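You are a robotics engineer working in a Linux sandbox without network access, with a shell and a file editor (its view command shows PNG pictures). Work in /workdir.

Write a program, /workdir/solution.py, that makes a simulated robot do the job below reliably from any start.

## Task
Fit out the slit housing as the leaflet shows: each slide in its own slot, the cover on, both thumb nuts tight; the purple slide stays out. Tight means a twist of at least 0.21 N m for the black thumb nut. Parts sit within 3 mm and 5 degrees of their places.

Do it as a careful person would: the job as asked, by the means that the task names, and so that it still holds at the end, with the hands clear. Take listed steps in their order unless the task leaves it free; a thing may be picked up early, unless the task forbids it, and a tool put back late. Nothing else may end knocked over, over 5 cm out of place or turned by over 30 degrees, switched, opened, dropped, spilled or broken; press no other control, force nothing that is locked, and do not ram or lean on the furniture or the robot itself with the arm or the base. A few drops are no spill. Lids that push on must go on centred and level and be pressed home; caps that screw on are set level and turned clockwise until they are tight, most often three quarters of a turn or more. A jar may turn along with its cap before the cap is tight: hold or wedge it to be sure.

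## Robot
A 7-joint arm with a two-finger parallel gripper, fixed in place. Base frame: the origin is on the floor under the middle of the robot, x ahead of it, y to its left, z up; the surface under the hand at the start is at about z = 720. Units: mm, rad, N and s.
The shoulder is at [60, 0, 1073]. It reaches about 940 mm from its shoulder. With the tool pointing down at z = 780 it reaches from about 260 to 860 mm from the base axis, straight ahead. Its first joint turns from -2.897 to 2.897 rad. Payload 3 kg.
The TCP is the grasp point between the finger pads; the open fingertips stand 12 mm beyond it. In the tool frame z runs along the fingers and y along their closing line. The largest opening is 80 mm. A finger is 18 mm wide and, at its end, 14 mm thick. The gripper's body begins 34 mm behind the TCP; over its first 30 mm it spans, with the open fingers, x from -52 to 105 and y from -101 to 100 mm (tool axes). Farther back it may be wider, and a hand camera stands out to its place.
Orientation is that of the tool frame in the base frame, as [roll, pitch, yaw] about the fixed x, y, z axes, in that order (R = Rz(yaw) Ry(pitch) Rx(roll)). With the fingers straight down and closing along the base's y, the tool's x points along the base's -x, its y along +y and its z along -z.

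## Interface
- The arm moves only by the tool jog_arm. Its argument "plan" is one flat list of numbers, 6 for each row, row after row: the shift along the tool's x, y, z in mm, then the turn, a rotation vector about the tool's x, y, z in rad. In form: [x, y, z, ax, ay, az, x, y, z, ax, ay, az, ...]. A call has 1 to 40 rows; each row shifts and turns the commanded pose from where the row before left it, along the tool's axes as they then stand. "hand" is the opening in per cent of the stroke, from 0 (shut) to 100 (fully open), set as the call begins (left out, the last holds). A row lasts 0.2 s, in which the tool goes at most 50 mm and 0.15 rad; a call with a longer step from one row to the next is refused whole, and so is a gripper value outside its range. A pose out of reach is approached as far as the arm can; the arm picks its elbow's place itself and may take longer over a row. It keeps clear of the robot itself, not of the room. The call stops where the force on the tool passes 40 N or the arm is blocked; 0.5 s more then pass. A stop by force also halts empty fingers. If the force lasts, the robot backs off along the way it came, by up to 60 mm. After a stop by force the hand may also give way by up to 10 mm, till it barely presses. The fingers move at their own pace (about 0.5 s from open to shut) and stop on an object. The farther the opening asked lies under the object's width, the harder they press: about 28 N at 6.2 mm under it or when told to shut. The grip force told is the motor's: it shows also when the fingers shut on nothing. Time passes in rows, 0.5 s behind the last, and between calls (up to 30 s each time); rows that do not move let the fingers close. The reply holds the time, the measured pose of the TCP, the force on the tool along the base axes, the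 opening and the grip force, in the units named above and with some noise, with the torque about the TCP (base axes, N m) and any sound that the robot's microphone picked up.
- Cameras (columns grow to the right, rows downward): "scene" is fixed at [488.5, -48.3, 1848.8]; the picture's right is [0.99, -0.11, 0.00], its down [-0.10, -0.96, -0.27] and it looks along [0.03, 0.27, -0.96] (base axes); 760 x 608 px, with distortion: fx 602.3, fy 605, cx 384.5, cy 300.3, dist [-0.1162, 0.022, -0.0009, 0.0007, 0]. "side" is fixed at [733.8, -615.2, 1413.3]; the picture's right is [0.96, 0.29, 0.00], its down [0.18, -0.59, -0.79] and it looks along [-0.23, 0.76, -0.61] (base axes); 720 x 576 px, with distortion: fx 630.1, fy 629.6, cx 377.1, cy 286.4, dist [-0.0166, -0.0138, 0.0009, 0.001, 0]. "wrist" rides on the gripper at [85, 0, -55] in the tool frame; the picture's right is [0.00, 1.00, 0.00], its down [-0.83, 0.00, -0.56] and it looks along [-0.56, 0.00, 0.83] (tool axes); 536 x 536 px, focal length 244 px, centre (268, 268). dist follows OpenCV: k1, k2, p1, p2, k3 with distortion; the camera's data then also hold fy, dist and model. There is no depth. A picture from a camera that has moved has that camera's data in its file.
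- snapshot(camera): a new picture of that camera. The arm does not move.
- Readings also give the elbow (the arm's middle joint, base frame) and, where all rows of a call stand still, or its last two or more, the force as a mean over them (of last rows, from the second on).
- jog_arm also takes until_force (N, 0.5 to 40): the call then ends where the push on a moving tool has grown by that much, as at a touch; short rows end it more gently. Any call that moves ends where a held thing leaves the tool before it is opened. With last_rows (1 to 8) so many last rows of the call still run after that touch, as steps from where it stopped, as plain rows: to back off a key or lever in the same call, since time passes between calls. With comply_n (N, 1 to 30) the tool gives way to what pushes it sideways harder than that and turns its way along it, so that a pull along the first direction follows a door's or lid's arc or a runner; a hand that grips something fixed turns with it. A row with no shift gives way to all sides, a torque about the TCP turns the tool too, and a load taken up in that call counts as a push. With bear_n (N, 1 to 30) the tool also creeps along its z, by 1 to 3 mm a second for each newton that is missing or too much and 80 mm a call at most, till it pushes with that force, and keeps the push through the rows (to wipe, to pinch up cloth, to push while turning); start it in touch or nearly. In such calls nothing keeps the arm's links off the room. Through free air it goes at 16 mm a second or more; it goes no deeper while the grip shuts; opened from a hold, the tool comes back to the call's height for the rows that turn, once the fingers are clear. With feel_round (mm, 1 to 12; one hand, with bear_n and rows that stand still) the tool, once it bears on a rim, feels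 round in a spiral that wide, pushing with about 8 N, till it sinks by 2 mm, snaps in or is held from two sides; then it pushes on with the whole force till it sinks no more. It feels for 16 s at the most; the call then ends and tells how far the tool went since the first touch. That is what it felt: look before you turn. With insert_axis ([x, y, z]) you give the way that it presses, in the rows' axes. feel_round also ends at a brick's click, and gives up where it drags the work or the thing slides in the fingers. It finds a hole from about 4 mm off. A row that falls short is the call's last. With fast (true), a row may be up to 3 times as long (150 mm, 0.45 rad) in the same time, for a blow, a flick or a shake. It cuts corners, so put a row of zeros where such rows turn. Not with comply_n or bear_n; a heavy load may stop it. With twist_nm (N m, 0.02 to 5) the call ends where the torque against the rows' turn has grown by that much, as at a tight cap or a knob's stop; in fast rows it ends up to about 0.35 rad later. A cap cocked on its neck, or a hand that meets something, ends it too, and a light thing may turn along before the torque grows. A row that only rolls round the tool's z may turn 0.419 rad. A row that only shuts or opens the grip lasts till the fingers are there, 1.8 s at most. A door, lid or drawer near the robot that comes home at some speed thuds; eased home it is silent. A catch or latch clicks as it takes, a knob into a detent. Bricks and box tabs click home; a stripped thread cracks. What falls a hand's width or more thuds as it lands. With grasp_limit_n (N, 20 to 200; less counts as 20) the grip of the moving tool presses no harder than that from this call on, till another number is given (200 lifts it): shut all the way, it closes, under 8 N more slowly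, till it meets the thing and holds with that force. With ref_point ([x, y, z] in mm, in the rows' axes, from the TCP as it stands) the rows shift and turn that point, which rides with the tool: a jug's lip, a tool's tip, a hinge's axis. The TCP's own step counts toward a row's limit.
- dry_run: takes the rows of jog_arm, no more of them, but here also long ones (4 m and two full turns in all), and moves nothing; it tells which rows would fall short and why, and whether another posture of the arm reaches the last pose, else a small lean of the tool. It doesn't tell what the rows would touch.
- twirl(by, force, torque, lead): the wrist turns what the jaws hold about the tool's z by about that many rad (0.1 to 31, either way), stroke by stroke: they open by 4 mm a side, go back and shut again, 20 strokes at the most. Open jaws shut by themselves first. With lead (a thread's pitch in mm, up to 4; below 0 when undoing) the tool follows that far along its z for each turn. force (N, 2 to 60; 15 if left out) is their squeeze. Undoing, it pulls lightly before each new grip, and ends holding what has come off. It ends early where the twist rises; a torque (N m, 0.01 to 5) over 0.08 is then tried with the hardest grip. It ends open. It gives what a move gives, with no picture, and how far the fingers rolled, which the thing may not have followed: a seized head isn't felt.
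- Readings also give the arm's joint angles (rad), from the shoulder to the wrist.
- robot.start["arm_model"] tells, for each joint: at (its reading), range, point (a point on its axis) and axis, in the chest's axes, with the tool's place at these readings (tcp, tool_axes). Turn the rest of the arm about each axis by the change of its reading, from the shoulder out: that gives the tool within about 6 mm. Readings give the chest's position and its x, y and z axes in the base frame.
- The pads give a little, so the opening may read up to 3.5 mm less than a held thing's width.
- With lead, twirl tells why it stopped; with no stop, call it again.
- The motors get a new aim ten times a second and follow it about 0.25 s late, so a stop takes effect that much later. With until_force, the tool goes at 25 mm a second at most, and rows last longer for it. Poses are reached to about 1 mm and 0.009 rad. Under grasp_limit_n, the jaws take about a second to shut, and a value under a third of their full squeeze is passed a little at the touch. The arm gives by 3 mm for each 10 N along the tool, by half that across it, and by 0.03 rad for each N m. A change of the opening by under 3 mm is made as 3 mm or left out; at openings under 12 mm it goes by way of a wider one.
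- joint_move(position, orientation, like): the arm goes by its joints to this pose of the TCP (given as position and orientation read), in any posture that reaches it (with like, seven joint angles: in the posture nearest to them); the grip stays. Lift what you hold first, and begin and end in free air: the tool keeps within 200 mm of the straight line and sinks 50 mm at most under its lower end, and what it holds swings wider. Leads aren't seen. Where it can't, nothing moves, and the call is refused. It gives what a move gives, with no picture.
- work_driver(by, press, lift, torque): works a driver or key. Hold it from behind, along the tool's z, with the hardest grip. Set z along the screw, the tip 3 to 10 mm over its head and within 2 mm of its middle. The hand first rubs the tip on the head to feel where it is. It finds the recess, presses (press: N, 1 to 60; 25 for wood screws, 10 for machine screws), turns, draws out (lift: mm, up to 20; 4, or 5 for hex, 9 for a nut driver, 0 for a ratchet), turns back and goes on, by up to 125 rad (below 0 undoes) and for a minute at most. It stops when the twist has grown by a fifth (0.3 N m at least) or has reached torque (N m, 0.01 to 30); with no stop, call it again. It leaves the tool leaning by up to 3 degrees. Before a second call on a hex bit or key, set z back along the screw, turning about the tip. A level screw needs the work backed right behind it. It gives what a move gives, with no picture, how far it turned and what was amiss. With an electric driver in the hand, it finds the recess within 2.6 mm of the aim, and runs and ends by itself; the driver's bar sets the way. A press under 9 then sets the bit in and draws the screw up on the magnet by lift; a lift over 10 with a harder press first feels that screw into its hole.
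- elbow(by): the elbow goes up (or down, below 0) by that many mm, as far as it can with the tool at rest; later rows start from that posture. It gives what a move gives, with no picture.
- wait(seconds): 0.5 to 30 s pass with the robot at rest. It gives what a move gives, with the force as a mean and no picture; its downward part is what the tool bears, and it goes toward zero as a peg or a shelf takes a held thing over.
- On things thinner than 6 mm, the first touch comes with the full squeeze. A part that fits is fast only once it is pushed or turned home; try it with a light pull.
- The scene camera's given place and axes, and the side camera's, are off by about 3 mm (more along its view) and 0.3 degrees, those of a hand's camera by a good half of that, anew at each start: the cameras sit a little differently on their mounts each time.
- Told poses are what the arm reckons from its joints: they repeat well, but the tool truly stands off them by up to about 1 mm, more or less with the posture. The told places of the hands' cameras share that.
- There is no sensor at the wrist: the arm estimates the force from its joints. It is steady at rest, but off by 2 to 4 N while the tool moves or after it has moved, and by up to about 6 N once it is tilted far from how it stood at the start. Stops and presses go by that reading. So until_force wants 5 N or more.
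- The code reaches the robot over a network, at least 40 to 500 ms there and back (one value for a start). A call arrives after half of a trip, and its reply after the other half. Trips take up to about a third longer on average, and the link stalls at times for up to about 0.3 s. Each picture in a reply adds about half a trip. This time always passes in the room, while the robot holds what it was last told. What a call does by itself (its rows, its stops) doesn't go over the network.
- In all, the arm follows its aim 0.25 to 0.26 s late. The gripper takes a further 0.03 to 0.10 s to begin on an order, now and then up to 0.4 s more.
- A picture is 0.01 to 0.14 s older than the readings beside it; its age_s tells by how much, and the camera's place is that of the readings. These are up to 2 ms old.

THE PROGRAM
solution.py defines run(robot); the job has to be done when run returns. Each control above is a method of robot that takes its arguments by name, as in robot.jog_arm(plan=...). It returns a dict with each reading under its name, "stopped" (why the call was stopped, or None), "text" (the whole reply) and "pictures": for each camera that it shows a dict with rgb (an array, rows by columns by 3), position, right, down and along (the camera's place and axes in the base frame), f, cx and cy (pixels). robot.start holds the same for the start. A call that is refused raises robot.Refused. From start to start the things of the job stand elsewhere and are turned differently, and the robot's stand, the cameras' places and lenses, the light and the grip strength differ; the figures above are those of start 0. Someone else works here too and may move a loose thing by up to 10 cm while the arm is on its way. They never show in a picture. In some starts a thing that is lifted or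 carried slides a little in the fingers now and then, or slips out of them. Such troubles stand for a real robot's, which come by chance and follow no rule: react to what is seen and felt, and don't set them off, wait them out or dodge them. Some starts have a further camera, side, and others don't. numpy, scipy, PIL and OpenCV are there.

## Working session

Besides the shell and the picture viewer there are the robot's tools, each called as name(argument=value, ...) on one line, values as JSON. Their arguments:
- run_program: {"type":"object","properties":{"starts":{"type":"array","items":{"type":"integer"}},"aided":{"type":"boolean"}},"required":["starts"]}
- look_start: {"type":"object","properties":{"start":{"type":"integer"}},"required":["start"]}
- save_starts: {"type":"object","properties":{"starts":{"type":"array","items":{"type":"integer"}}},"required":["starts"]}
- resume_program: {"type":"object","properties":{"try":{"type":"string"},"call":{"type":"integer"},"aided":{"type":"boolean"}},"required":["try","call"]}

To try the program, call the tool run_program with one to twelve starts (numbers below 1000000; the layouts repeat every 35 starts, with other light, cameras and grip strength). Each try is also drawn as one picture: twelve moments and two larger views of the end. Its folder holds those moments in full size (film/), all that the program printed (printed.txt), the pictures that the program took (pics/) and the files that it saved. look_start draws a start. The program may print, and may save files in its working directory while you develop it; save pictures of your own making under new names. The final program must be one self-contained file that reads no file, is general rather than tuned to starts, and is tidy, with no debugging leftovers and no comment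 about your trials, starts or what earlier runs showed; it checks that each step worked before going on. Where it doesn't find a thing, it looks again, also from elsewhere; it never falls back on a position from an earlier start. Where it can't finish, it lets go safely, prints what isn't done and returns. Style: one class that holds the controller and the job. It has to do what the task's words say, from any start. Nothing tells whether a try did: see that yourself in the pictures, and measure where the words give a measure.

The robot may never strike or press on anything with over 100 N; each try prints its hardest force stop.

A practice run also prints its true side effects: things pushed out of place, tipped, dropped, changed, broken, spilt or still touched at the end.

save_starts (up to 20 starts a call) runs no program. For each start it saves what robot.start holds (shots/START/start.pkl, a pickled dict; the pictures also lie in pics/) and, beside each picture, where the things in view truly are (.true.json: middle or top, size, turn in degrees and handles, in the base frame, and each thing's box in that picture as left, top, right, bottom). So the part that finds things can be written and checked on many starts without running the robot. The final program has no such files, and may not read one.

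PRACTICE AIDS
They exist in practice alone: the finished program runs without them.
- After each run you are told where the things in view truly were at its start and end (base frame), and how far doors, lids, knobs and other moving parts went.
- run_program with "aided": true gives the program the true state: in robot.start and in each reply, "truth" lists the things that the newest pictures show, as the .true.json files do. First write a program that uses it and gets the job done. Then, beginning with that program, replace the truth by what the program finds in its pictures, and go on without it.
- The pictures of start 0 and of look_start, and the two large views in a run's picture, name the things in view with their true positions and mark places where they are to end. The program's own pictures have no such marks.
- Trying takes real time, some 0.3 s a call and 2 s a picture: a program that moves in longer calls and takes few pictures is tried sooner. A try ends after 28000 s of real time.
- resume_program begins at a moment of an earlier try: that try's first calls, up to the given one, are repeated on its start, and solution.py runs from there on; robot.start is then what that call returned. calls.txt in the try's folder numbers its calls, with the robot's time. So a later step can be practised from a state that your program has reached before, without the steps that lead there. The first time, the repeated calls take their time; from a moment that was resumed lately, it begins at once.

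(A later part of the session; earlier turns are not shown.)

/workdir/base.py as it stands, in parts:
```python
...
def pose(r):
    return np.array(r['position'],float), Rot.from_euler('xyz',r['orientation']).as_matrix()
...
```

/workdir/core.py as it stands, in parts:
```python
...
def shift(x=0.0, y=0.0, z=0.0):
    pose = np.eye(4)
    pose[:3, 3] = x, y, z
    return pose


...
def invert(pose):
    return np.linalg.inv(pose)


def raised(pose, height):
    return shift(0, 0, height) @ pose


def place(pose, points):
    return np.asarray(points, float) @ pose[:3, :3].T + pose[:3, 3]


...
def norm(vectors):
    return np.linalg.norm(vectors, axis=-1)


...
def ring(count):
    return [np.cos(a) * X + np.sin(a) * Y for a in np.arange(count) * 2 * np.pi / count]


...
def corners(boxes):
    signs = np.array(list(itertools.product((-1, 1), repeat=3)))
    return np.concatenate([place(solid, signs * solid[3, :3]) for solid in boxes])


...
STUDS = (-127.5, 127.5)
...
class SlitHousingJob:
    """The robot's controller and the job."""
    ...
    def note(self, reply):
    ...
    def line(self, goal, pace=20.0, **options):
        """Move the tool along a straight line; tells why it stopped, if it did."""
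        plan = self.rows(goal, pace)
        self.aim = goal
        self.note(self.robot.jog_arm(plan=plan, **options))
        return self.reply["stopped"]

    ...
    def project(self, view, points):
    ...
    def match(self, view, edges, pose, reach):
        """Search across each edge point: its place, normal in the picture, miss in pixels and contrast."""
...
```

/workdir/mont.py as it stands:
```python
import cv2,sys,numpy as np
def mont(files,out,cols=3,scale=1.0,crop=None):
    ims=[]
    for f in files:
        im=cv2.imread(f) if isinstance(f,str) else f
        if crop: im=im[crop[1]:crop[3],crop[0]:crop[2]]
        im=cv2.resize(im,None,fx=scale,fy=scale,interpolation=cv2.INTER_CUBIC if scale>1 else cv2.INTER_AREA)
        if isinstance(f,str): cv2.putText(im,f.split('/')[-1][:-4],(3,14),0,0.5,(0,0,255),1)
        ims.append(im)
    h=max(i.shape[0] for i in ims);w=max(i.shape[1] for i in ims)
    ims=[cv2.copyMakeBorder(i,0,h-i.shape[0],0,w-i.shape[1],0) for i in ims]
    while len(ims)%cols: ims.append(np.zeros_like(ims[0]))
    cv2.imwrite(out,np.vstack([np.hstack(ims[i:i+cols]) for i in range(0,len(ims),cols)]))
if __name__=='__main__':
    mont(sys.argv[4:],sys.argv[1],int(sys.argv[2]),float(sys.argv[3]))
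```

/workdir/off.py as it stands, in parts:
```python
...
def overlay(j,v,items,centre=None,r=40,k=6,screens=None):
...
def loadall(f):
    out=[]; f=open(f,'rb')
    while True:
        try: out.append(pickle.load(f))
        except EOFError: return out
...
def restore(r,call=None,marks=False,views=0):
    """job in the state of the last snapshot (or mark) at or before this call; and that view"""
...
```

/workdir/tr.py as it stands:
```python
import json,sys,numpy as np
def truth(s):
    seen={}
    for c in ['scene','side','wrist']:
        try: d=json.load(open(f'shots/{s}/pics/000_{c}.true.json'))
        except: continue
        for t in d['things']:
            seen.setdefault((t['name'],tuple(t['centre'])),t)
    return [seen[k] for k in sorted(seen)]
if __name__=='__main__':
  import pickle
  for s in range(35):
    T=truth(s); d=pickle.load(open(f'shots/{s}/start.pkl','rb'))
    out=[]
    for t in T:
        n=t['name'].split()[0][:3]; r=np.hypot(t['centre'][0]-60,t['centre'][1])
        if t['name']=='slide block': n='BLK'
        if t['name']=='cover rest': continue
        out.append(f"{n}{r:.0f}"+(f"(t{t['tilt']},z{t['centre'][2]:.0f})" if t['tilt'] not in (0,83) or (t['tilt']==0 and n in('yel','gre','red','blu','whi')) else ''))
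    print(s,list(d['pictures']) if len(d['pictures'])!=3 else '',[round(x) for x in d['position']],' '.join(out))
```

run_program(starts=[19,20,21,22,23,24])

```text
start 19: the program ran to its end; ended at 1305 s after 595 calls; force stops 0; side effects: none; picture: runs/028_start19/film.png
truly, at the start (base frame, mm): yellow attenuator slide middle [380.0, 375.0, 728.0], turned 44.0 degrees; green nickel filter slide middle [286.0, 707.0, 725.0], turned 89.0 degrees; red divergence slit slide middle [111.0, 596.0, 725.0], turned 49.0 degrees; blue beam mask slide middle [115.0, 643.0, 725.0], turned -8.0 degrees; white scatter slit slide middle [329.0, 467.0, 727.0], turned -47.0 degrees; brass foil cassette middle [268.0, 450.0, 749.0], turned -44.0 degrees; brass foil cassette middle [181.0, 527.0, 749.0], turned 58.0 degrees; slotted cover middle [820.0, 191.0, 737.0], turned 29.0 degrees; black thumb nut middle [615.0, 175.0, 733.0], turned 51.0 degrees; black thumb nut middle [470.0, 243.0, 733.0], turned 96.0 degrees; purple pinhole slide middle [250.0, 591.0, 759.0], turned -45.0 degrees; slide block middle [262.0, 580.0, 736.0], turned -45.0 degrees
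truly, at the end (base frame, mm): yellow attenuator slide middle [443.0, 398.0, 766.0], turned -45.0 degrees; green nickel filter slide middle [460.0, 382.0, 766.0], turned -45.0 degrees; red divergence slit slide middle [477.0, 364.0, 766.0], turned 135.0 degrees; blue beam mask slide middle [494.0, 347.0, 766.0], turned 135.0 degrees; white scatter slit slide middle [511.0, 331.0, 766.0], turned 135.0 degrees; brass foil cassette middle [535.0, 308.0, 766.0], turned 135.0 degrees; brass foil cassette middle [420.0, 422.0, 766.0], turned 135.0 degrees; slotted cover middle [478.0, 365.0, 773.0], turned 135.0 degrees; black thumb nut middle [568.0, 274.0, 789.0], turned 41.0 degrees; black thumb nut middle [387.0, 455.0, 789.0], turned 97.0 degrees; leaflet middle [635.0, 480.0, 853.0], turned -45.0 degrees; purple pinhole slide middle [250.0, 591.0, 759.0], turned -45.0 degrees; slide block middle [262.0, 580.0, 736.0], turned -45.0 degrees
The slit housing is fitted out.

start 20: the program ran to its end; ended at 1547 s after 806 calls; force stops 0; side effects: op nut0 on the floor; picture: runs/028_start20/film.png
truly, at the start (base frame, mm): yellow attenuator slide middle [476.0, 279.0, 725.0], turned -17.0 degrees; green nickel filter slide middle [499.0, 505.0, 725.0], turned -125.0 degrees; red divergence slit slide middle [245.0, 656.0, 725.0], turned -9.0 degrees; blue beam mask slide middle [358.0, 376.0, 725.0], turned 69.0 degrees; white scatter slit slide middle [386.0, 721.0, 725.0], turned 42.0 degrees; brass foil cassette middle [587.0, 676.0, 749.0], turned 164.0 degrees; brass foil cassette middle [222.0, 572.0, 749.0], turned -90.0 degrees; slotted cover middle [918.0, 170.0, 737.0], turned 46.0 degrees; black thumb nut middle [617.0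, 206.0, 733.0], turned 60.0 degrees; black thumb nut middle [759.0, 179.0, 733.0], turned -93.0 degrees; purple pinhole slide middle [356.0, 556.0, 759.0], turned -45.0 degrees; slide block middle [368.0, 544.0, 736.0], turned -45.0 degrees; leaflet middle [742.0, 445.0, 853.0], turned -45.0 degrees
truly, at the end (base frame, mm): yellow attenuator slide middle [549.0, 362.0, 766.0], turned -45.0 degrees; green nickel filter slide middle [567.0, 346.0, 766.0], turned -45.0 degrees; red divergence slit slide middle [583.0, 329.0, 766.0], turned 135.0 degrees; blue beam mask slide middle [601.0, 312.0, 766.0], turned 135.0 degrees; white scatter slit slide middle [617.0, 295.0, 766.0], turned 135.0 degrees; brass foil cassette middle [641.0, 272.0, 766.0], turned 135.0 degrees; brass foil cassette middle [527.0, 386.0, 766.0], turned -45.0 degrees; slotted cover middle [582.0, 329.0, 773.0], turned 135.0 degrees; black thumb nut middle [448.0, -216.0, 14.0], turned 137.0 degrees; black thumb nut middle [759.0, 179.0, 733.0], turned -93.0 degrees; leaflet middle [742.0, 445.0, 853.0], turned -45.0 degrees; purple pinhole slide middle [356.0, 556.0, 759.0], turned -45.0 degrees; slide block middle [368.0, 544.0, 736.0], turned -45.0 degrees
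Setback: there is no room to take the first nut.
Setback: there is no room to take the first nut.
Setback: there is no room to take the first nut.
Setback: there is no room to take the first nut.
Setback: there is no room to take the first nut.
Setback: there is no room to take the first nut.
Setback: there is no room to take the first nut.
Setback: there is no room to take the first nut.
Setback: there is no room to take the first nut.
Setback: there is no room to take the first nut.
Setback: there is no room to take the first nut.
Setback: there is no room to take the first nut.
Setback: there is no room to take the first nut.
Setback: there is no room to take the first nut.
Setback: there is no room to take the first nut.
Not done: first nut, second nut.

start 21: the program ran to its end; ended at 1227 s after 574 calls; force stops 1, the hardest at 40 N; side effects: none; picture: runs/028_start21/film.png
truly, at the start (base frame, mm): yellow attenuator slide middle [384.0, 623.0, 725.0], turned 149.0 degrees; green nickel filter slide middle [336.0, 711.0, 725.0], turned -89.0 degrees; red divergence slit slide middle [256.0, 465.0, 725.0], turned 161.0 degrees; blue beam mask slide middle [207.0, 691.0, 725.0], turned 7.0 degrees; white scatter slit slide middle [417.0, 507.0, 725.0], turned 130.0 degrees; brass foil cassette middle [399.0, 748.0, 749.0], turned -174.0 degrees; brass foil cassette middle [512.0, 672.0, 749.0], turned -128.0 degrees; slotted cover middle [843.0, 130.0, 737.0], turned 30.0 degrees; black thumb nut middle [590.0, 151.0, 733.0], turned 51.0 degrees; black thumb nut middle [628.0, 85.0, 733.0], turned -53.0 degrees; purple pinhole slide middle [286.0, 556.0, 759.0], turned -45.0 degrees; slide block middle [297.0, 544.0,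 736.0], turned -45.0 degrees
truly, at the end (base frame, mm): yellow attenuator slide middle [478.0, 362.0, 766.0], turned -45.0 degrees; green nickel filter slide middle [496.0, 346.0, 766.0], turned -45.0 degrees; red divergence slit slide middle [512.0, 328.0, 766.0], turned 135.0 degrees; blue beam mask slide middle [529.0, 312.0, 766.0], turned 135.0 degrees; white scatter slit slide middle [547.0, 295.0, 766.0], turned 135.0 degrees; brass foil cassette middle [455.0, 386.0, 766.0], turned 135.0 degrees; brass foil cassette middle [570.0, 271.0, 766.0], turned 135.0 degrees; slotted cover middle [513.0, 329.0, 773.0], turned 135.0 degrees; black thumb nut middle [422.0, 419.0, 789.0], turned 91.0 degrees; black thumb nut middle [603.0, 238.0, 789.0], turned -21.0 degrees; leaflet middle [691.0, 414.0, 853.0], turned -46.0 degrees; purple pinhole slide middle [284.0, 555.0, 759.0], turned -46.0 degrees; slide block middle [295.0, 544.0, 736.0], turned -46.0 degrees
The slit housing is fitted out.

start 22: the program ran to its end; ended at 1113 s after 577 calls; force stops 0; side effects: none; picture: runs/028_start22/film.png
truly, at the start (base frame, mm): yellow attenuator slide middle [482.0, 46.0, 727.0], turned 0.0 degrees; green nickel filter slide middle [607.0, 31.0, 728.0], turned -174.0 degrees; red divergence slit slide middle [647.0, 324.0, 725.0], turned -67.0 degrees; blue beam mask slide middle [443.0, 6.0, 725.0], turned 152.0 degrees; white scatter slit slide middle [463.0, 245.0, 725.0], turned 64.0 degrees; brass foil cassette middle [678.0, 160.0, 749.0], turned 166.0 degrees; brass foil cassette middle [457.0, 136.0, 749.0], turned -34.0 degrees; slotted cover middle [605.0, -439.0, 737.0], turned 15.0 degrees; black thumb nut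 middle [479.0, -129.0, 733.0], turned 74.0 degrees; black thumb nut middle [434.0, -236.0, 733.0], turned 35.0 degrees; purple pinhole slide middle [545.0, 241.0, 759.0], turned -90.0 degrees; slide block middle [545.0, 225.0, 736.0], turned -90.0 degrees; leaflet middle [739.0, -110.0, 853.0], turned -90.0 degrees
truly, at the end (base frame, mm): yellow attenuator slide middle [545.0, -32.0, 766.0], turned -90.0 degrees; green nickel filter slide middle [545.0, -56.0, 766.0], turned 90.0 degrees; red divergence slit slide middle [545.0, -80.0, 766.0], turned 90.0 degrees; blue beam mask slide middle [545.0, -104.0, 766.0], turned 90.0 degrees; white scatter slit slide middle [546.0, -128.0, 766.0], turned 90.0 degrees; brass foil cassette middle [545.0, -161.0, 766.0], turned -91.0 degrees; brass foil cassette middle [545.0, 1.0, 766.0], turned -90.0 degrees; slotted cover middle [546.0, -81.0, 773.0], turned 90.0 degrees; black thumb nut middle [545.0, 48.0, 789.0], turned 113.0 degrees; black thumb nut middle [545.0, -208.0, 789.0], turned 174.0 degrees; leaflet middle [739.0, -110.0, 853.0], turned -90.0 degrees; purple pinhole slide middle [545.0, 241.0, 759.0], turned -90.0 degrees; slide block middle [545.0, 225.0, 736.0], turned -90.0 degrees
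The slit housing is fitted out.

start 23: the program ran to its end; ended at 1563 s after 1193 calls; force stops 0; side effects: op soller1 on the floor; picture: runs/028_start23/film.png
truly, at the start (base frame, mm): yellow attenuator slide middle [328.0, 652.0, 725.0], turned -159.0 degrees; green nickel filter slide middle [206.0, 603.0, 748.0], turned -62.0 degrees; red divergence slit slide middle [287.0, 361.0, 725.0], turned 149.0 degrees; blue beam mask slide middle [423.0, 223.0, 725.0], turned 55.0 degrees; white scatter slit slide middle [269.0, 407.0, 725.0], turned 147.0 degrees; brass foil cassette middle [334.0, 545.0, 749.0], turned -13.0 degrees; brass foil cassette middle [164.0, 485.0, 749.0], turned 180.0 degrees; slotted cover middle [773.0, 150.0, 737.0], turned 45.0 degrees; black thumb nut middle [554.0, 134.0, 733.0], turned 168.0 degrees; black thumb nut middle [863.0, 111.0, 733.0], turned 177.0 degrees; purple pinhole slide middle [250.0, 520.0, 759.0], turned -45.0 degrees; slide block middle [262.0, 509.0, 736.0], turned -45.0 degrees
truly, at the end (base frame, mm): yellow attenuator slide middle [328.0, 652.0, 725.0], turned -159.0 degrees; green nickel filter slide middle [206.0, 603.0, 748.0], turned -62.0 degrees; red divergence slit slide middle [292.0, 359.0, 725.0], turned 151.0 degrees; blue beam mask slide middle [423.0, 223.0, 725.0], turned 55.0 degrees; white scatter slit slide middle [269.0, 407.0, 725.0], turned 147.0 degrees; brass foil cassette middle [420.0, 350.0, 766.0], turned 135.0 degrees; brass foil cassette middle [190.0, 253.0, 20.0], turned -46.0 degrees; slotted cover middle [773.0, 150.0, 737.0], turned 45.0 degrees; black thumb nut middle [554.0, 134.0, 733.0], turned 168.0 degrees; black thumb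 nut middle [863.0, 111.0, 733.0], turned 177.0 degrees; leaflet middle [609.0, 409.0, 853.0], turned -41.0 degrees; purple pinhole slide middle [250.0, 520.0, 759.0], turned -45.0 degrees; slide block middle [262.0, 509.0, 736.0], turned -45.0 degrees; cover rest middle [773.0, 150.0, 727.0], turned -45.0 degrees
Setback: the second cassette slipped out of the fingers.
Setback: the second cassette was not found.
Setback: the second cassette was not found.
Setback: the second cassette was not found.
Setback: the second cassette was not found.
Setback: the second cassette was not found.
Setback: the second cassette was not found.
Setback: the second cassette was not found.
Setback: the second cassette was not found.
Setback: the second cassette was not found.
Setback: the second cassette was not found.
Setback: the second cassette was not found.
Setback: the second cassette was not found.
Setback: the second cassette was not found.
Setback: the second cassette was not found.
Setback: the second cassette was not found.
Not done: second cassette, yellow, green, red, blue, white, cover, first nut, second nut.

start 24: the program ran to its end; ended at 1423 s after 585 calls; force stops 0; side effects: none; picture: runs/028_start24/film.png
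truly, at the start (base frame, mm): yellow attenuator slide middle [693.0, 311.0, 730.0], turned -137.0 degrees; green nickel filter slide middle [279.0, 525.0, 725.0], turned 71.0 degrees; red divergence slit slide middle [551.0, 567.0, 725.0], turned 95.0 degrees; blue beam mask slide middle [594.0, 405.0, 727.0], turned -135.0 degrees; white scatter slit slide middle [377.0, 408.0, 725.0], turned 106.0 degrees; brass foil cassette middle [323.0, 627.0, 749.0], turned -8.0 degrees; brass foil cassette middle [460.0, 335.0, 749.0], turned 46.0 degrees; slotted cover middle [915.0, 116.0, 737.0], turned 29.0 degrees; black thumb nut middle [702.0, 133.0, 733.0], turned 128.0 degrees; black thumb nut middle [594.0, 218.0, 733.0], turned 96.0 degrees; purple pinhole slide middle [392.0, 521.0, 759.0], turned -45.0 degrees; slide block middle [403.0, 509.0, 736.0], turned -45.0 degrees
truly, at the end (base frame, mm): yellow attenuator slide middle [585.0, 327.0, 766.0], turned 135.0 degrees; green nickel filter slide middle [602.0, 310.0, 766.0], turned 135.0 degrees; red divergence slit slide middle [619.0, 293.0, 766.0], turned 135.0 degrees; blue beam mask slide middle [636.0, 277.0, 766.0], turned 135.0 degrees; white scatter slit slide middle [653.0, 259.0, 766.0], turned 135.0 degrees; brass foil cassette middle [676.0, 236.0, 766.0], turned -45.0 degrees; brass foil cassette middle [561.0, 351.0, 766.0], turned 135.0 degrees; slotted cover middle [618.0, 294.0, 773.0], turned 135.0 degrees; black thumb nut middle [709.0, 203.0, 789.0], turned -165.0 degrees; black thumb nut middle [528.0, 384.0, 789.0], turned 86.0 degrees; leaflet middle [777.0, 409.0, 853.0], turned -45.0 degrees; purple pinhole slide middle [392.0, 521.0, 759.0], turned -45.0 degrees; slide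 block middle [403.0, 509.0, 736.0], turned -45.0 degrees; cover rest middle [915.0, 117.0, 727.0], turned -61.0 degrees
The slit housing is fitted out.
```

```bash
cd /workdir && python3 s.py 028 | cut -c1-1100; echo; grep -n -v "find\|looked" runs/028_start23/dev.txt | sed -n 1,40p | cut -c1-200
```

```text
028_start19 fcas:w12> scas:w12> yell:w16L9v yell:w16L48>f gree:w16L2v gree:w16L28>e red:w16L2v red:w16L48>f blue:w16L2v blue:w16L38>f whit:w16L45>f cove:w54> fnut:w27> t18 t17 t8 r t2s R snut:w27> SITS0.24/0.57,None@542 t18 t17 t6s R END 10 cpu 84s clock 1304s
028_start20 fcas:w12> scas:w16L34S16v scas:w12> yell:w16L2v yell:w16L43>f gree:w16L2v gree:w16L48>f red:w16L33>ex blue:w16L2v blue:w16L48>f whit:w16L7v whit:w16L38>f cove:w54L35>fxx fnut:w27> [474 SOUND ['heard: thud, thud']] [475 SOUND ['heard: thud']] SITS0.13/0.14,None@482 find:fnut=0.00@491 [521 BLOCKER first nut second nut] [521 BLOCKER second nut first nut] [521 there is no room to take first nut] [533 BLOCKER first nut second nut] [533 BLOCKER second nut first nut] [533 there is no room to take first nut] [567 BLOCKER first nut second nut] [567 BLOCKER second nut first nut] [567 there is no room to take first nut] [579 BLOCKER first nut second nut] [579 BLOCKER second nut first nut] [579 there is no room to take first nut] [592 BLOCKER first nut second nut] [592 BLOCKER second nut first nut] [592 there is no room to take first nut] [626 BLOCKER first nut second nut] [626 BLOCKER second nut first nut] [626 there is no room to take first nut] [638 BLOCKER first nut second nut] [638 BLOCKER second nut first nut] [638 there is no room to take first nut] [651 BLOCKER first nut seco
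028_start21 leaflet(63.2,89.5,-0.0)-1 fcas:w12L10>f scas:w12L8S8v scas:w12> yell:w16L2v yell:w16L38>f gree:w16L43>fxx red:w16L18v red:w16L28>e blue:w16L28>e whit:w16L2v whit:w16L38>f cove:w54> fnut:w27> t19 t19[the force on the tool passed] R snut:w27> t18 t19s r t0s R END 10 cpu 81s clock 1227s
028_start22 fcas:w12> scas:w16> yell:w24L1v yell:w16L43>f gree:w24L4v gree:w16L48>f red:w16L33>e blue:w16L48>f whit:w16L22v whit:w16L43>f cove:w54> fnut:w27> t22 t15s R snut:w27> SITS0.13/0.15,None@478 snut:w27L25>f t21 t17s r t2s R END 10 cpu 63s clock 1112s
028_start23 leaflet(19.0,78.5,-0.0)4 fcas:w16> scas:w12> [79 second cassette slipped out of fingers] [80 SOUND ['heard: thud, thud']] find:scas=0.00@95 find:scas=0.14@124 find:scas=0.14@160 [160 second cassette was not found] find:scas=0.26@171 find:scas=0.14@200 find:scas=0.16@236 [236 second cassette was not found] find:scas=0.16@269 find:scas=0.17@305 [305 second cassette was not found] find:scas=0.28@316 find:scas=0.14@345 find:scas=0.16@381 [381 second cassette was not found] find:scas=0.28@392 find:scas=0.14@421 find:scas=0.17@457 [457 second cassette was not found] find:scas=0.14@490 find:scas=0.18@526 [526 second cassette was not found] find:scas=0.24@537 find:scas=0.15@566 find:scas=0.17@602 [602 second cassette was not found] find:scas=0.26@613 find:scas=0.14@642 find:scas=0.19@678 [678 second cassette was not found] find:scas=0.14@711 find:scas=0.17@747 [747 second cassette was not found] find:scas=0.29@758 find:scas=0.14@787 find:scas=0.17@823 [823 second cassette was not found] find:scas=0.25@834 find:scas=0.14@863 find:scas=0.18@899 [899 second cassette was not found] f
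028_start24 fcas:w12> scas:w12> yell:w16L3v yell:w16L28>e gree:w16L7v gree:w16L28>e red:w24L12v red:w16L53>f blue:w24L6v blue:w16L38>f whit:w16L2v whit:w16L38>f cove:w54L20>f fnut:w27> t18 t17 t5s R snut:w27> t18 t17 t5[the arm has no room for] R END 10 cpu 82s clock 1422s

1:[30]  housing 0.78 (2.2,-0.7,-3.5|0.1,0.1,-0.0)
2:[30]  leaflet 0.66 (19.0,78.5,-0.0) 4
15:[33]  order ['yellow', 'green', 'red', 'blue', 'white']
16:[33] shut in [] 1s
17:[33] PICK fcas (-279.1,77.0,48.8) w16 o30 lean0 cost0.2 slant0
18:[39]  confirm fcas 0.65/0.65 moved 2.4 [ 1.2  0.1 -0. ]
19:[45]   grip 0.62/0.80 (-0.1,0.1,0.1|0.1,-0.1,-0.0) 
20:[45] INSERT fcas lean0 cam+0.0 h0 cost0.0
21:[52]   housing 0.79/0.79 (-0.7,-0.3,-0.3|-0.0,-0.0,-0.0)
22:[52]   grip 0.55/0.72 (0.1,0.2,-0.2|0.0,0.1,-0.0) 
23:[57]   stop feel insert r 34: touch 782.7 0.15
24:[57]   caught True (0.1,-0.1,0.6|-0.2,0.1,-0.0)
25:[58]   grip 0.41/0.65 (-0.0,-0.2,0.3|-0.0,-0.0,0.0) 
26:[58]   caught True (0.2,-0.3,0.3|-0.2,0.1,-0.1)
27:[68]   housing 0.68/0.68 (-0.3,0.6,0.6|-0.0,-0.0,0.0)
28:[68]  SITS fcas 0.67/0.68 -0.2
29:[68] PICK scas (-357.9,-85.7,49.5) w12 o26 lean0 cost0.1 slant0
30:[72]  confirm scas 0.74/0.74 moved 1.0 [ 0.3  0.9 -0. ]
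31:[78]   grip 0.54/0.75 (-0.3,-0.1,0.3|0.0,-0.1,-0.1) 
32:[78] INSERT scas lean0 cam-0.0 h0 cost0.0
33:[79]   stop travel insert the held thing left the tool 863.5 0.29
34:[79] SETBACK the second cassette slipped out of the fingers
35:[80]   SOUND ['heard: thud, thud']
41:[160] SETBACK the second cassette was not found
46:[236] SETBACK the second cassette was not found
49:[305] SETBACK the second cassette was not found
54:[381] SETBACK the second cassette was not found
59:[457] SETBACK the second cassette was not found
62:[526] SETBACK the second cassette was not found
67:[602] SETBACK the second cassette was not found
72:[678] SETBACK the second cassette was not found
75:[747] SETBACK the second cassette was not found
80:[823] SETBACK the second cassette was not found
85:[899] SETBACK the second cassette was not found
88:[968] SETBACK the second cassette was not found
93:[1044] SETBACK the second cassette was not found
98:[1120] SETBACK the second cassette was not found
101:[1189] SETBACK the second cassette was not found
102:[1193] END 1 cpu 237s clock 1563s
```

```bash
cd /workdir && awk '/PICK fnut/{f=1} f' runs/028_start20/dev.txt | head -60 | cut -c1-200
```

```text
[451] PICK fnut (110.5,-63.3,23.8) w27 o41 lean0 cost0.4 slant0
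[455]  confirm fnut 0.72/0.72 moved 0.4 [-0.3 -0.3 -0. ]
[464]   grip 0.43/0.70 (-0.5,0.2,-0.3|-0.1,-0.0,-0.0) 
[464] INSERT fnut lean0 cam-0.0 h0 cost0.0
[467]   housing 0.46/0.46 (-0.0,0.1,0.0|-0.0,0.0,-0.0)
[467]   grip 0.46/0.74 (0.1,-0.1,0.4|0.0,0.0,-0.0) 
[472]   stop feel insert r 10: touch 809.5 0.36
[472]   caught True (1.0,0.2,9.8|-0.2,-0.1,0.2)
[473]   grip 0.46/0.75 (0.2,-0.0,-0.0|0.0,0.0,0.0) 
[473]   caught True (0.8,0.2,9.8|-0.2,-0.1,0.2)
[474]   SOUND ['heard: thud, thud']
[475]   SOUND ['heard: thud']
[482]   housing 0.48/0.48 (0.1,0.1,0.0|-0.0,0.0,-0.1)
[482]  SITS fnut 0.13/0.14 None
[491]  find fnut 0.00 
[491]  looked round (-127.7,0.9,80.8)
[521]  find fnut 0.86 (229.4,17.7,-0.0) t0
[521]  BLOCKER first nut second nut
[521]  BLOCKER second nut first nut
[521] SETBACK there is no room to take the first nut
[533]  find fnut 0.72 (230.9,27.8,2.8) t27
[533]  looked round (229.4,17.7,15.0)
[533]  BLOCKER first nut second nut
[533]  BLOCKER second nut first nut
[533] SETBACK there is no room to take the first nut
[567]  find fnut 0.71 (229.6,17.6,-0.0) t0
[567]  BLOCKER first nut second nut
[567]  BLOCKER second nut first nut
[567] SETBACK there is no room to take the first nut
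[579]  find fnut 0.68 (230.6,28.1,2.9) t28
[579]  looked round (229.6,17.6,15.0)
[579]  BLOCKER first nut second nut
[579]  BLOCKER second nut first nut
[579] SETBACK there is no room to take the first nut
[592]  find fnut 0.75 (230.1,17.7,-0.0) t0
[592]  looked round (230.3,21.0,16.1)
[592]  BLOCKER first nut second nut
[592]  BLOCKER second nut first nut
[592] SETBACK there is no room to take the first nut
[626]  find fnut 0.88 (229.7,17.8,-0.0) t0
[626]  BLOCKER first nut second nut
[626]  BLOCKER second nut first nut
[626] SETBACK there is no room to take the first nut
[638]  find fnut 0.74 (230.8,27.4,3.0) t27
[638]  looked round (229.7,17.8,15.0)
[638]  BLOCKER first nut second nut
[638]  BLOCKER second nut first nut
[638] SETBACK there is no room to take the first nut
[651]  find fnut 0.48 (230.5,24.0,9.7) t28
[651]  looked round (230.4,20.8,16.4)
[651]  BLOCKER first nut second nut
[651]  BLOCKER second nut first nut
[651] SETBACK there is no room to take the first nut
[685]  find fnut 0.88 (229.4,17.8,-0.0) t0
[685]  BLOCKER first nut second nut
[685]  BLOCKER second nut first nut
[685] SETBACK there is no room to take the first nut
[697]  find fnut 0.70 (230.8,27.6,3.2) t26
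[697]  looked round (229.4,17.8,15.0)
[697]  BLOCKER first nut second nut
```

```bash
cd /workdir && sed -n '76,81p' runs/028_start23/calls.txt | cut -c1-330; python3 - <<'EOF'
from off import *
j,v=restore('028_start23',80,marks=True)
print(place(invert(j.bench),j.pose[:3,3]), place(invert(j.bench),[190,253,20]), place(invert(j.bench),[0,0,720]))
EOF
for d in runs/02[4-8]*; do awk -v d=$d '/INSERT .nut/{f=1;printf "%s %s %s",d,$3,$4} f&&/caught/{printf " %s%s",substr($3,1,1),$4} f&&/SITS/{print " SITS",$4,$5; f=0} f&&/SETBACK/{print " SETB"; f=0}' $d/dev.txt; done | sed 's/runs.//; s/|[^)]*)/)/g' | cut -c1-170
```

```text
76 136.3 s jog_arm
77 140.0 s jog_arm
78 140.2 s snapshot
79 141.8 s joint_move
80 143.8 s joint_move
81 145.2 s joint_move
[-256.19  -58.92  145.33] [-175.48 -231.44 -698.17] [-131.14 -544.71    1.83]
026_start11 fnut lean0 T(-0.9,0.0,8.3) T(-0.7,0.1,8.7) SITS 0.16/0.62 7.1
026_start11 snut lean6 F(-1.0,-0.7,12.9) F(1.3,-0.8,13.3) F(-0.6,0.5,12.5) F(0.5,-0.1,13.2) F(-1.9,-0.5,11.2) F(1.7,-0.3,13.4) T(-2.0,0.0,10.2) T(-2.2,0.0,10.0) SITS 0.18
026_start13 fnut lean7 T(1.0,0.1,8.1) T(1.0,0.1,8.4) SITS 0.15/0.54 7.0
026_start13 snut lean0 F(-0.1,-0.6,12.2) T(-2.0,0.0,8.4) T(-2.2,0.1,8.4) SITS 0.21/0.62 6.9
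026_start2 fnut lean0 T(0.0,0.6,7.9) T(0.2,0.7,8.0) SITS 0.23/0.67 7.0
026_start2 snut lean0 T(0.7,-1.2,9.4) T(-1.4,-1.3,8.7) SITS 0.26/0.61 6.9
026_start3 fnut lean0 SETB
026_start3 fnut lean0 T(0.7,0.2,8.7) T(1.2,0.1,9.2) SITS 0.19/0.56 7.1
026_start3 snut lean0 T(0.4,-1.5,8.4) T(0.3,-1.4,7.5) SITS 0.24/0.60 7.1
026_start4 fnut lean0 T(-0.6,0.0,10.4) T(-0.4,0.0,10.7) SITS 0.11/0.45 None
026_start4 snut lean0 SETB
026_start9 fnut lean0 T(-0.0,0.8,8.2) T(-0.1,0.7,7.5) SITS 0.27/0.55 6.7
026_start9 snut lean4 T(-0.1,0.4,7.4) T(-0.0,0.5,7.5) SITS 0.27/0.62 6.8
027_start14 fnut lean0 T(1.0,0.2,7.3) T(1.5,-0.0,7.9) SITS 0.27/0.66 7.3
027_start14 snut lean0 T(1.3,-0.2,8.3) T(1.2,-0.2,8.4) SITS 0.25/0.64 7.1
027_start15 fnut lean0 T(-0.1,-0.4,8.0) T(-0.3,-0.3,7.8) SITS 0.27/0.66 6.8
027_start15 snut lean0 T(0.1,-0.0,8.2) T(-0.2,-0.0,7.8) SITS 0.15/0.53 6.9
027_start16 fnut lean0 T(-0.3,0.3,7.6) T(-0.2,0.4,7.8) SITS 0.27/0.70 7.8
027_start16 snut lean0 T(0.6,-0.8,8.4) T(0.3,-0.8,7.9) SITS 0.22/0.68 7.2
027_start17 fnut lean0 T(-0.0,-0.7,8.5) T(-0.1,-0.8,8.1) SITS 0.24/0.71 7.3
027_start17 snut lean0 T(-0.3,0.4,7.7) T(-0.4,0.5,7.8) SITS 0.27/0.72 7.4
027_start18 fnut lean0 T(0.3,0.1,7.9) T(0.3,0.3,7.7) SITS 0.14/0.55 7.1
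027_start18 snut lean0 T(-0.5,-0.2,9.7) T(-0.5,-0.0,9.4) SITS 0.25/0.67 7.0
028_start19 fnut lean0 T(-0.0,0.3,9.9) T(-0.4,0.1,9.3) SITS 0.22/0.69 7.4
028_start19 snut lean0 T(0.1,-0.9,7.7) T(0.1,-1.0,7.6) SITS 0.24/0.57 None
028_start20 fnut lean0 T(1.0,0.2,9.8) T(0.8,0.2,9.8) SITS 0.13/0.14 None
028_start21 fnut lean0 T(0.5,0.4,8.5) T(0.1,0.4,7.9) SITS 0.26/0.71 7.6
028_start21 snut lean0 T(0.1,-1.0,8.5) T(-0.4,-0.8,7.8) SITS 0.28/0.67 7.4
028_start22 fnut lean0 T(-0.2,0.8,8.2) T(-0.4,0.7,8.0) SITS 0.16/0.67 7.3
028_start22 snut lean0 T(0.6,0.2,10.7) T(0.8,0.2,11.0) SITS 0.13/0.15 None
028_start22 snut lean50 T(-1.0,-0.1,9.3) T(-1.0,0.1,9.2) SITS 0.27/0.70 7.4
028_start24 fnut lean0 T(-0.5,-0.0,7.3) T(-0.3,0.1,7.7) SITS 0.27/0.72 7.5
028_start24 snut lean0 T(-0.5,-0.0,8.8) T(-1.1,0.2,8.3) SITS 0.21/0.64 7.2awk: fatal: cannot open file `runs/024_start8/dev.txt' for reading: No such file or directory
awk: fatal: cannot open file `runs/025_start8/dev.txt' for reading: No such file or directory
```

View /workdir/runs/028_start23/film.png

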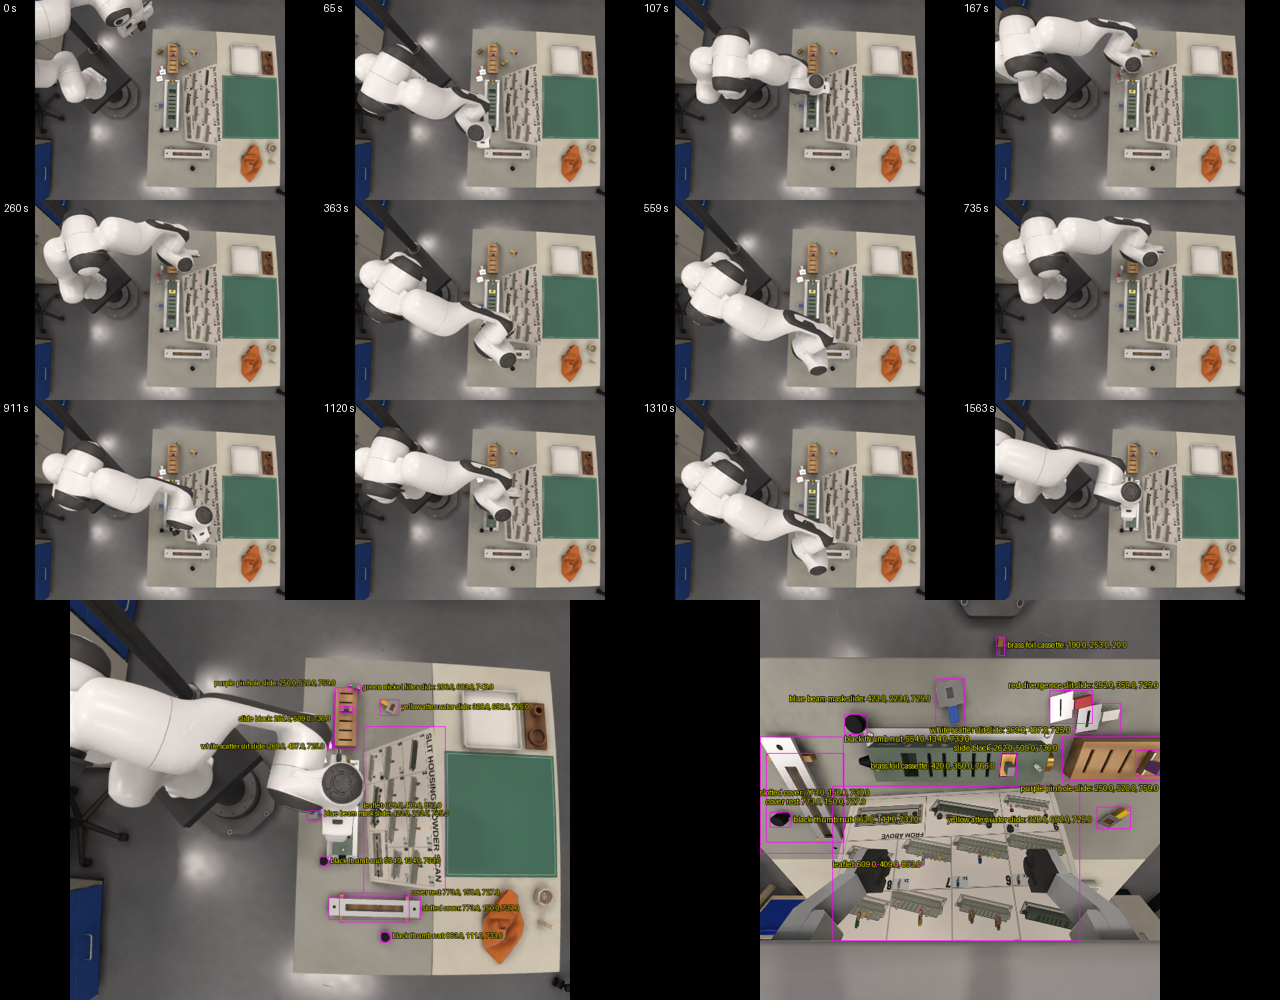

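```bash
cd /workdir && cat > t25.py <<'EOF'
# where dropped parts were let go and where they were found
import glob,re,sys
from off import *
for d in sorted(sum([glob.glob(f'runs/{a}*') for a in sys.argv[1:]],[])):
    try: L=open(d+'/dev.txt').read().split('\n'); M=loadall(d+'/marks.pkl')
    except Exception as e: continue
    for i,l in enumerate(L):
        m=re.match(r'\[(\d+)\] SETBACK the (.*) slipped',l)
        if not m: continue
        c,name=int(m[1]),m[2]; s=[x for x in M if x['call']>=c][0]['state']; B=invert(s['bench']); t=s['things'][name]
        low=place(B@t.pose,corners(t.shape))[:,2].min(); p=place(B@t.pose,[0,0,20 if t.kind!='cover' else 0])
        sh=name[0]+name.split()[-1][:3] if ' ' in name else name[:4]
        f=[x for x in L[i:i+30] if f'find {sh}' in x and float(x.split()[3])>.45][:1]
        print(d[5:],c,sh,L[i-1].split()[2:4],p[:2].round(),'low',round(low),'->',f[0].split()[4:6] if f else None)
EOF
python3 t25.py 02; python3 t25.py 01; ls runs | tr '\n' ' '
```

```text
026_start11 222 red ["['heard:", "thud']"] [-129.   66.] low 164 -> ['(-142.8,31.7,14.9)', 't97']
026_start11 466 cove ['feel', 'insert'] [ -1. -31.] low 121 -> ['(5.2,-129.5,0.0)', '166']
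026_start11 561 fnut ['feel', 'pick'] [  75. -105.] low 27 -> ['(74.8,-103.4,-0.0)', 't0']
026_start3 51 fcas ['travel', 'insert'] [-78. -13.] low 86 -> ['(-29.0,80.7,26.5)', 't108']
026_start3 688 red ["['heard:", "thud']"] [-271.  124.] low 179 -> ['(-285.5,79.3,19.2)', 't64']
026_start3 799 blue ['feel', 'pick'] [-85. -63.] low 55 -> ['(-110.2,-61.6,9.5)', 't93']
026_start3 828 blue ['feel', 'lay_down'] [252. -11.] low 17 -> ['(247.4,4.0,1.5)', 't83']
026_start3 969 fnut ['travel', 'insert'] [  6. -54.] low 88 -> ['(113.8,-76.7,7.8)', 't65']
026_start3 1087 snut ['feel', 'pick'] [ 90. -60.] low 51 -> ['(65.7,-108.5,8.7)', 't66']
026_start4 680 cove ['feel', 'pick'] [339. 101.] low 57 -> ['(329.7,100.5,14.0)', '84']
026_start4 951 snut ['travel', 'lay_down'] [279. -55.] low 70 -> ['(191.6,-128.0,13.5)', 't90']
026_start4 999 snut ['feel', 'pick'] [ 345. -106.] low 68 -> None
027_start16 411 cove ['feel', 'pick'] [294. 102.] low 63 -> ['(290.6,101.7,14.0)', '94']
027_start17 49 fcas ['feel', 'pick'] [-489.  -24.] low 55 -> ['(-484.8,-40.0,11.0)', 't90']
027_start17 76 fcas ['feel', 'pick'] [-475.  -59.] low 32 -> ['(-475.3,-37.6,11.0)', 't90']
027_start17 247 gree ['feel', 'pick'] [-326.  212.] low 40 -> ['(-305.5,221.8,1.5)', 't83']
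027_start17 278 gree ['travel', 'insert'] [-251.  179.] low 138 -> ['(-273.4,175.2,1.5)', 't83']
027_start17 528 cove ['travel', 'insert'] [252.   1.] low 89 -> None
028_start23 79 scas ['travel', 'insert'] [-256.  -59.] low 95 -> None
016_start0 46 fcas ['feel', 'pick'] [-220.  168.] low 42 -> None
016_start0 524 blue ["['heard:", "thud']"] [-220.   85.] low 232 -> ['(-196.8,42.2,4.3)', 't86']
019_start11 434 cove ['travel', 'insert'] [ 99. -30.] low 180 -> ['(-15.6,-21.9,0.0)', '-0']
019_start12 118 yell ["['heard:", "thud']"] [ 17. -69.] low 101 -> ['(36.9,-105.3,1.5)', 't83']
002_start1 004_start1 005_start31 006_start31 007_start31 008_start11 009_start0 009_start1 009_start10 009_start11 009_start2 009_start3 009_start4 009_start5 009_start6 009_start7 009_start8 009_start9 010_start9 011_start9 012_start9 013_start9 014_start9 015_start9 016_start0 016_start9 017_start0 018_start1 018_start2 018_start3 018_start6 018_start7 018_start9 019_start10 019_start11 019_start12 019_start4 019_start5 019_start8 020_start12 021_start12 022_start1 022_start10 022_start4 022_start8 023_start1 023_start10 023_start4 023_start8 024_start8 025_start8 026_start11 026_start13 026_start2 026_start3 026_start4 026_start9 027_start14 027_start15 027_start16 027_start17 027_start18 028_start19 028_start20 028_start21 028_start22 028_start23 028_start24 
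```

```bash
cd /workdir && export OMP_NUM_THREADS=1; cat g4.py; grep -n -B1 -A7 "INSERT snut" runs/028_start22/dev.txt | head -12 | cut -c1-120; grep -A9 "INSERT snut" runs/028_start19/dev.txt | cut -c1-120; grep -A6 "INSERT fnut" runs/028_start19/dev.txt | cut -c1-120
```

```text
# g4.py run:call ... : held part; green = as taken at the pick, magenta = present check_grip
from off import *
import sys
ims=[]
for a in sys.argv[1:]:
    r,c=a.split(':'); c=int(c); S=loadall(rundir(r)+'/states.pkl')
    first=[s for s in S if s['call']<=c and s['tag'].startswith('pick')][-1]; j,v=restore(r,c); j.as_taken=T=first['state']['as_taken']; k=j.things[j.held].kind
    s0=j.fit(k,v.tool@T,[v],AS_TAKEN,reaches=(3,2,2,1.5))[1]; j.check_grip(v); s1=j.fit(k,v.tool@j.in_hand,[v],AS_TAKEN,reaches=(1.5,))[1]
    ctr=place(v.tool,[0,0,12]); im=overlay(j,v,[(k,v.tool@j.in_hand)],ctr,64,3); u=j.project(v,np.array([ctr]))[0].astype(int)-64
    for p in j.project(v,place(v.tool@T,j.seen_edges(v,k,v.tool@T,np.zeros((0,4,4)))[:,0])): cv2.circle(im,(int((p[0]-u[0]+.5)*3),int((p[1]-u[1]+.5)*3)),1,(0,255,0),-1)
    cv2.putText(im,f'{r[4:]} {v.call} {s0:.2f}/{s1:.2f}',(3,14),0,.5,(0,255,255)); ims.append(im)
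mont(ims,'v/a.png',4 if len(ims)>3 else len(ims))
148-[454]   grip 0.42/0.69 (-0.1,-0.0,0.1|-0.0,0.0,-0.0) 
149:[454] INSERT snut lean0 cam+0.0 h0 cost0.0
150-[459]   housing 0.42/0.42 (-0.2,-1.7,0.2|0.0,0.0,0.1)
151-[459]   grip 0.39/0.64 (0.2,0.0,-0.0|-0.0,0.0,-0.0) 
152-[465]   stop feel insert r 10: touch 811.3 -0.12
153-[465]   caught True (0.6,0.2,10.7|0.1,-0.3,0.0)
154-[466]   grip 0.43/0.71 (-0.2,-0.0,-0.3|-0.0,-0.0,0.0) 
155-[466]   caught True (0.8,0.2,11.0|0.1,-0.3,0.0)
156-[478]   housing 0.73/0.73 (-0.2,-0.4,-0.1|0.0,-0.0,0.0)
--
162-[507]   grip 0.45/0.69 (-0.1,0.0,-0.1|-0.0,0.0,0.0) 
163:[507] INSERT snut lean50 cam-0.8 h0 cost0.2
[524] INSERT snut lean0 cam+0.0 h0 cost0.0
[527]   housing 0.55/0.55 (-0.0,0.2,0.0|-0.0,0.0,-0.0)
[527]   grip 0.44/0.73 (0.0,0.1,0.1|-0.1,-0.0,-0.0) 
[532]   stop feel insert r 10: touch 813.4 -0.04
[532]   caught True (0.1,-0.9,7.7|0.3,-0.3,0.0)
[533]   grip 0.44/0.72 (-0.0,-0.2,0.1|0.0,-0.0,-0.0) 
[533]   caught True (0.1,-1.0,7.6|0.2,-0.3,0.0)
[542]   housing 0.79/0.79 (-0.7,0.2,0.1|-0.0,0.0,-0.1)
[542]  SITS snut 0.24/0.57 None
[551]  find snut 0.70 (128.2,-0.5,63.2) t1
[442] INSERT fnut lean0 cam+0.0 h0 cost0.0
[445]   housing 0.39/0.39 (0.0,0.2,0.0|0.0,0.0,-0.2)
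[445]   grip 0.44/0.73 (0.2,-0.1,0.2|-0.0,0.0,-0.0) 
[450]   stop feel insert r 10: touch 809.0 -0.12
[450]   caught True (-0.0,0.3,9.9|0.2,-0.1,0.1)
[451]   grip 0.42/0.69 (0.4,-0.2,0.7|0.0,0.0,-0.0) 
[451]   caught True (-0.4,0.1,9.3|0.1,-0.1,0.1)
```

```bash
cd /workdir && export OMP_NUM_THREADS=1; cat > g5.py <<'EOF'
# g5.py run:call ... : held part, housing and studs drawn
from off import *
import sys
ims=[]
for a in sys.argv[1:]:
    r,c=a.split(':'); j,v=restore(r,int(c)); items=[('housing',j.things['housing'].pose)]+([(j.things[j.held].kind,v.tool@j.in_hand)] if j.held else [])
    ctr=place(v.tool,[0,0,45]); R=105; im=overlay(j,v,items,ctr,R,2); u=j.project(v,np.array([ctr]))[0].astype(int)-R
    for x in STUDS:
      for p in j.project(v,place(j.things['housing'].pose,[x*X+4*o+z*Z for o in ring(8) for z in (56,70)])): cv2.circle(im,(int((p[0]-u[0]+.5)*2),int((p[1]-u[1]+.5)*2)),0,(0,255,0),-1)
    cv2.putText(im,f'{r[4:]} {v.call}',(3,14),0,.5,(0,255,255)); ims.append(im)
mont(ims,'v/a.png',3 if len(ims)>3 else len(ims))
EOF
python3 g5.py 028_start20:467 028_start22:459 028_start19:445 028_start20:473 028_start22:466 028_start19:451
```

```text
(no output)
```

View /workdir/v/a.png

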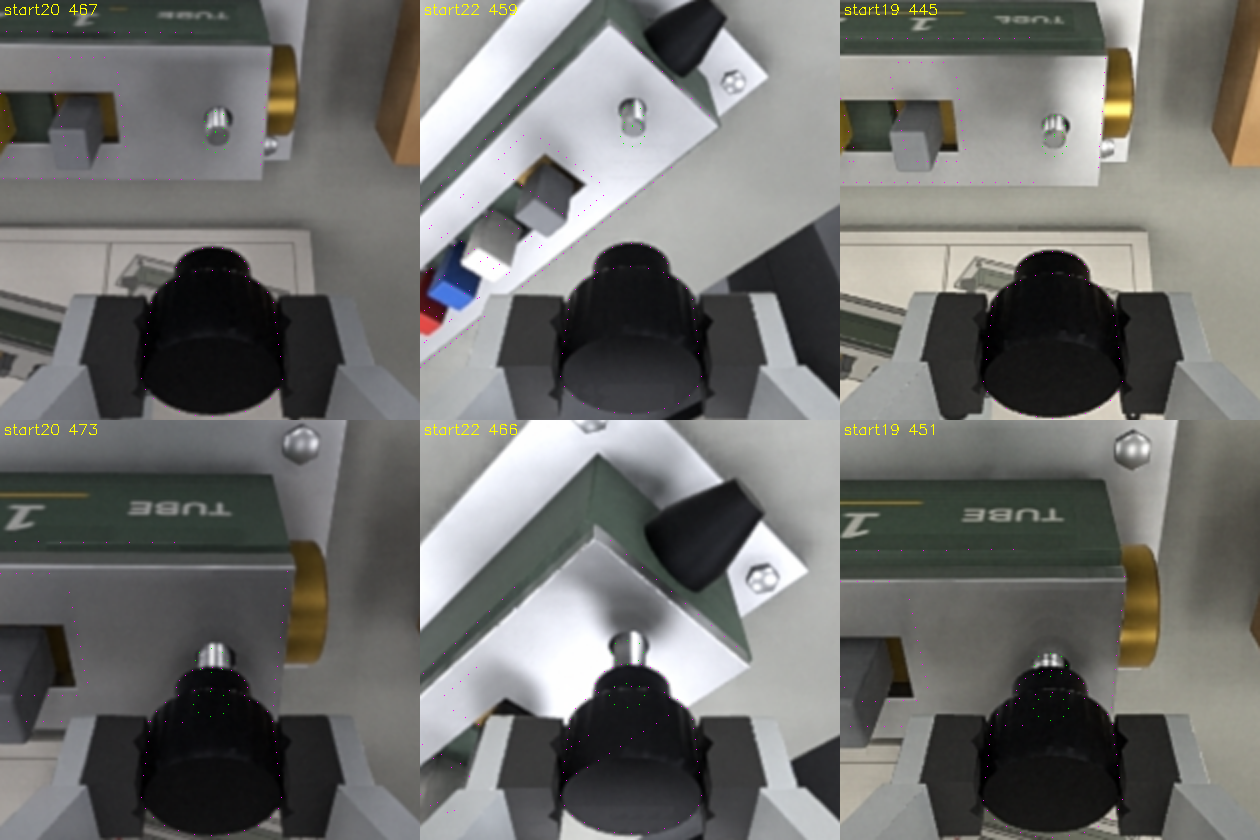

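```bash
cd /workdir && cat > exp1.py <<'EOF'


def run(robot):
    j = SlitHousingJob(robot)
    def nut():
        r = robot.snapshot(camera="wrist")
        t = min([t for t in r['truth'] if 'nut' in t['name']], key=lambda t: norm(j.pose[:3, 3] - t['centre']))
        return np.round(t['centre'], 1), t['tilt'], r['position'], r['ft_force']
    print('start', *nut())
    def feel(w=3, n=8):
        t0 = j.reply['clock']
        r = robot.jog_arm(plan=[0.0] * 12, bear_n=n, feel_round=w, insert_axis=[float(v) for v in -j.pose[2, :3]])
        j.note(r); j.aim = j.pose
        print(round(r['clock'] - t0, 1), r['stopped'], [l for l in r['text'].split('\n') if l.split(':')[0] not in r], [k for k in r if k not in robot.start])
        print('  ', *nut())
    feel(); feel()
    home = j.pose
    for dx, dy in ((2.5, 0), (0, -2.5), (-2, 2)):
        j.line(raised(home, 12), 4); j.line(raised(home @ shift(dx, dy, 0), 12), 4)
        j.feel(raised(j.aim, -16), 1.2, 6.0); print('touch', dx, dy, *nut())
        feel()
EOF
cat core.py exp1.py > solution.py
```

```text
(no output)
```

resume_program(try="028_start20", call=473, aided=true)

```text
start 20: the program crashed; ended at 739 s after 1 calls; force stops 0; side effects: op nut0 is still touched; picture: runs/029_start20/film.png
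truly, at the start (base frame, mm): yellow attenuator slide middle [476.0, 279.0, 725.0], turned -17.0 degrees; green nickel filter slide middle [499.0, 505.0, 725.0], turned -125.0 degrees; red divergence slit slide middle [245.0, 656.0, 725.0], turned -9.0 degrees; blue beam mask slide middle [358.0, 376.0, 725.0], turned 69.0 degrees; white scatter slit slide middle [386.0, 721.0, 725.0], turned 42.0 degrees; brass foil cassette middle [587.0, 676.0, 749.0], turned 164.0 degrees; brass foil cassette middle [222.0, 572.0, 749.0], turned -90.0 degrees; slotted cover middle [918.0, 170.0, 737.0], turned 46.0 degrees; black thumb nut middle [617.0, 206.0, 733.0], turned 60.0 degrees; black thumb nut middle [759.0, 179.0, 733.0], turned -93.0 degrees; purple pinhole slide middle [356.0, 556.0, 759.0], turned -45.0 degrees; slide block middle [368.0, 544.0, 736.0], turned -45.0 degrees; leaflet middle [742.0, 445.0, 853.0], turned -45.0 degrees
truly, at the end (base frame, mm): yellow attenuator slide middle [549.0, 362.0, 766.0], turned -45.0 degrees; green nickel filter slide middle [567.0, 346.0, 766.0], turned -45.0 degrees; red divergence slit slide middle [583.0, 329.0, 766.0], turned 135.0 degrees; blue beam mask slide middle [601.0, 312.0, 766.0], turned 135.0 degrees; white scatter slit slide middle [617.0, 295.0, 766.0], turned 135.0 degrees; brass foil cassette middle [641.0, 272.0, 766.0], turned 135.0 degrees; brass foil cassette middle [527.0, 386.0, 766.0], turned -45.0 degrees; slotted cover middle [582.0, 329.0, 773.0], turned 135.0 degrees; black thumb nut middle [494.0, 420.0, 799.0], turned 60.0 degrees; black thumb nut middle [759.0, 179.0, 733.0], turned -93.0 degrees; slide block middle [368.0, 544.0, 736.0], turned -45.0 degrees; purple pinhole slide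 middle [356.0, 556.0, 759.0], turned -45.0 degrees; leaflet middle [742.0, 445.0, 853.0], turned -45.0 degrees
Traceback (most recent call last):
  File "solution.py", line 1727, in run
    print('start', *nut())
                    ~~~^^
  File "solution.py", line 1726, in nut
    return np.round(t['centre'], 1), t['tilt'], r['position'], r['ft_force']
                                                ~^^^^^^^^^^^^
KeyError: 'position'
```

```bash
cd /workdir && sed -i "s/r\['position'\], r\['ft_force'\]/j.reply['position'], j.reply['ft_force']/" exp1.py && cat core.py exp1.py > solution.py
```

```text
(no output)
```

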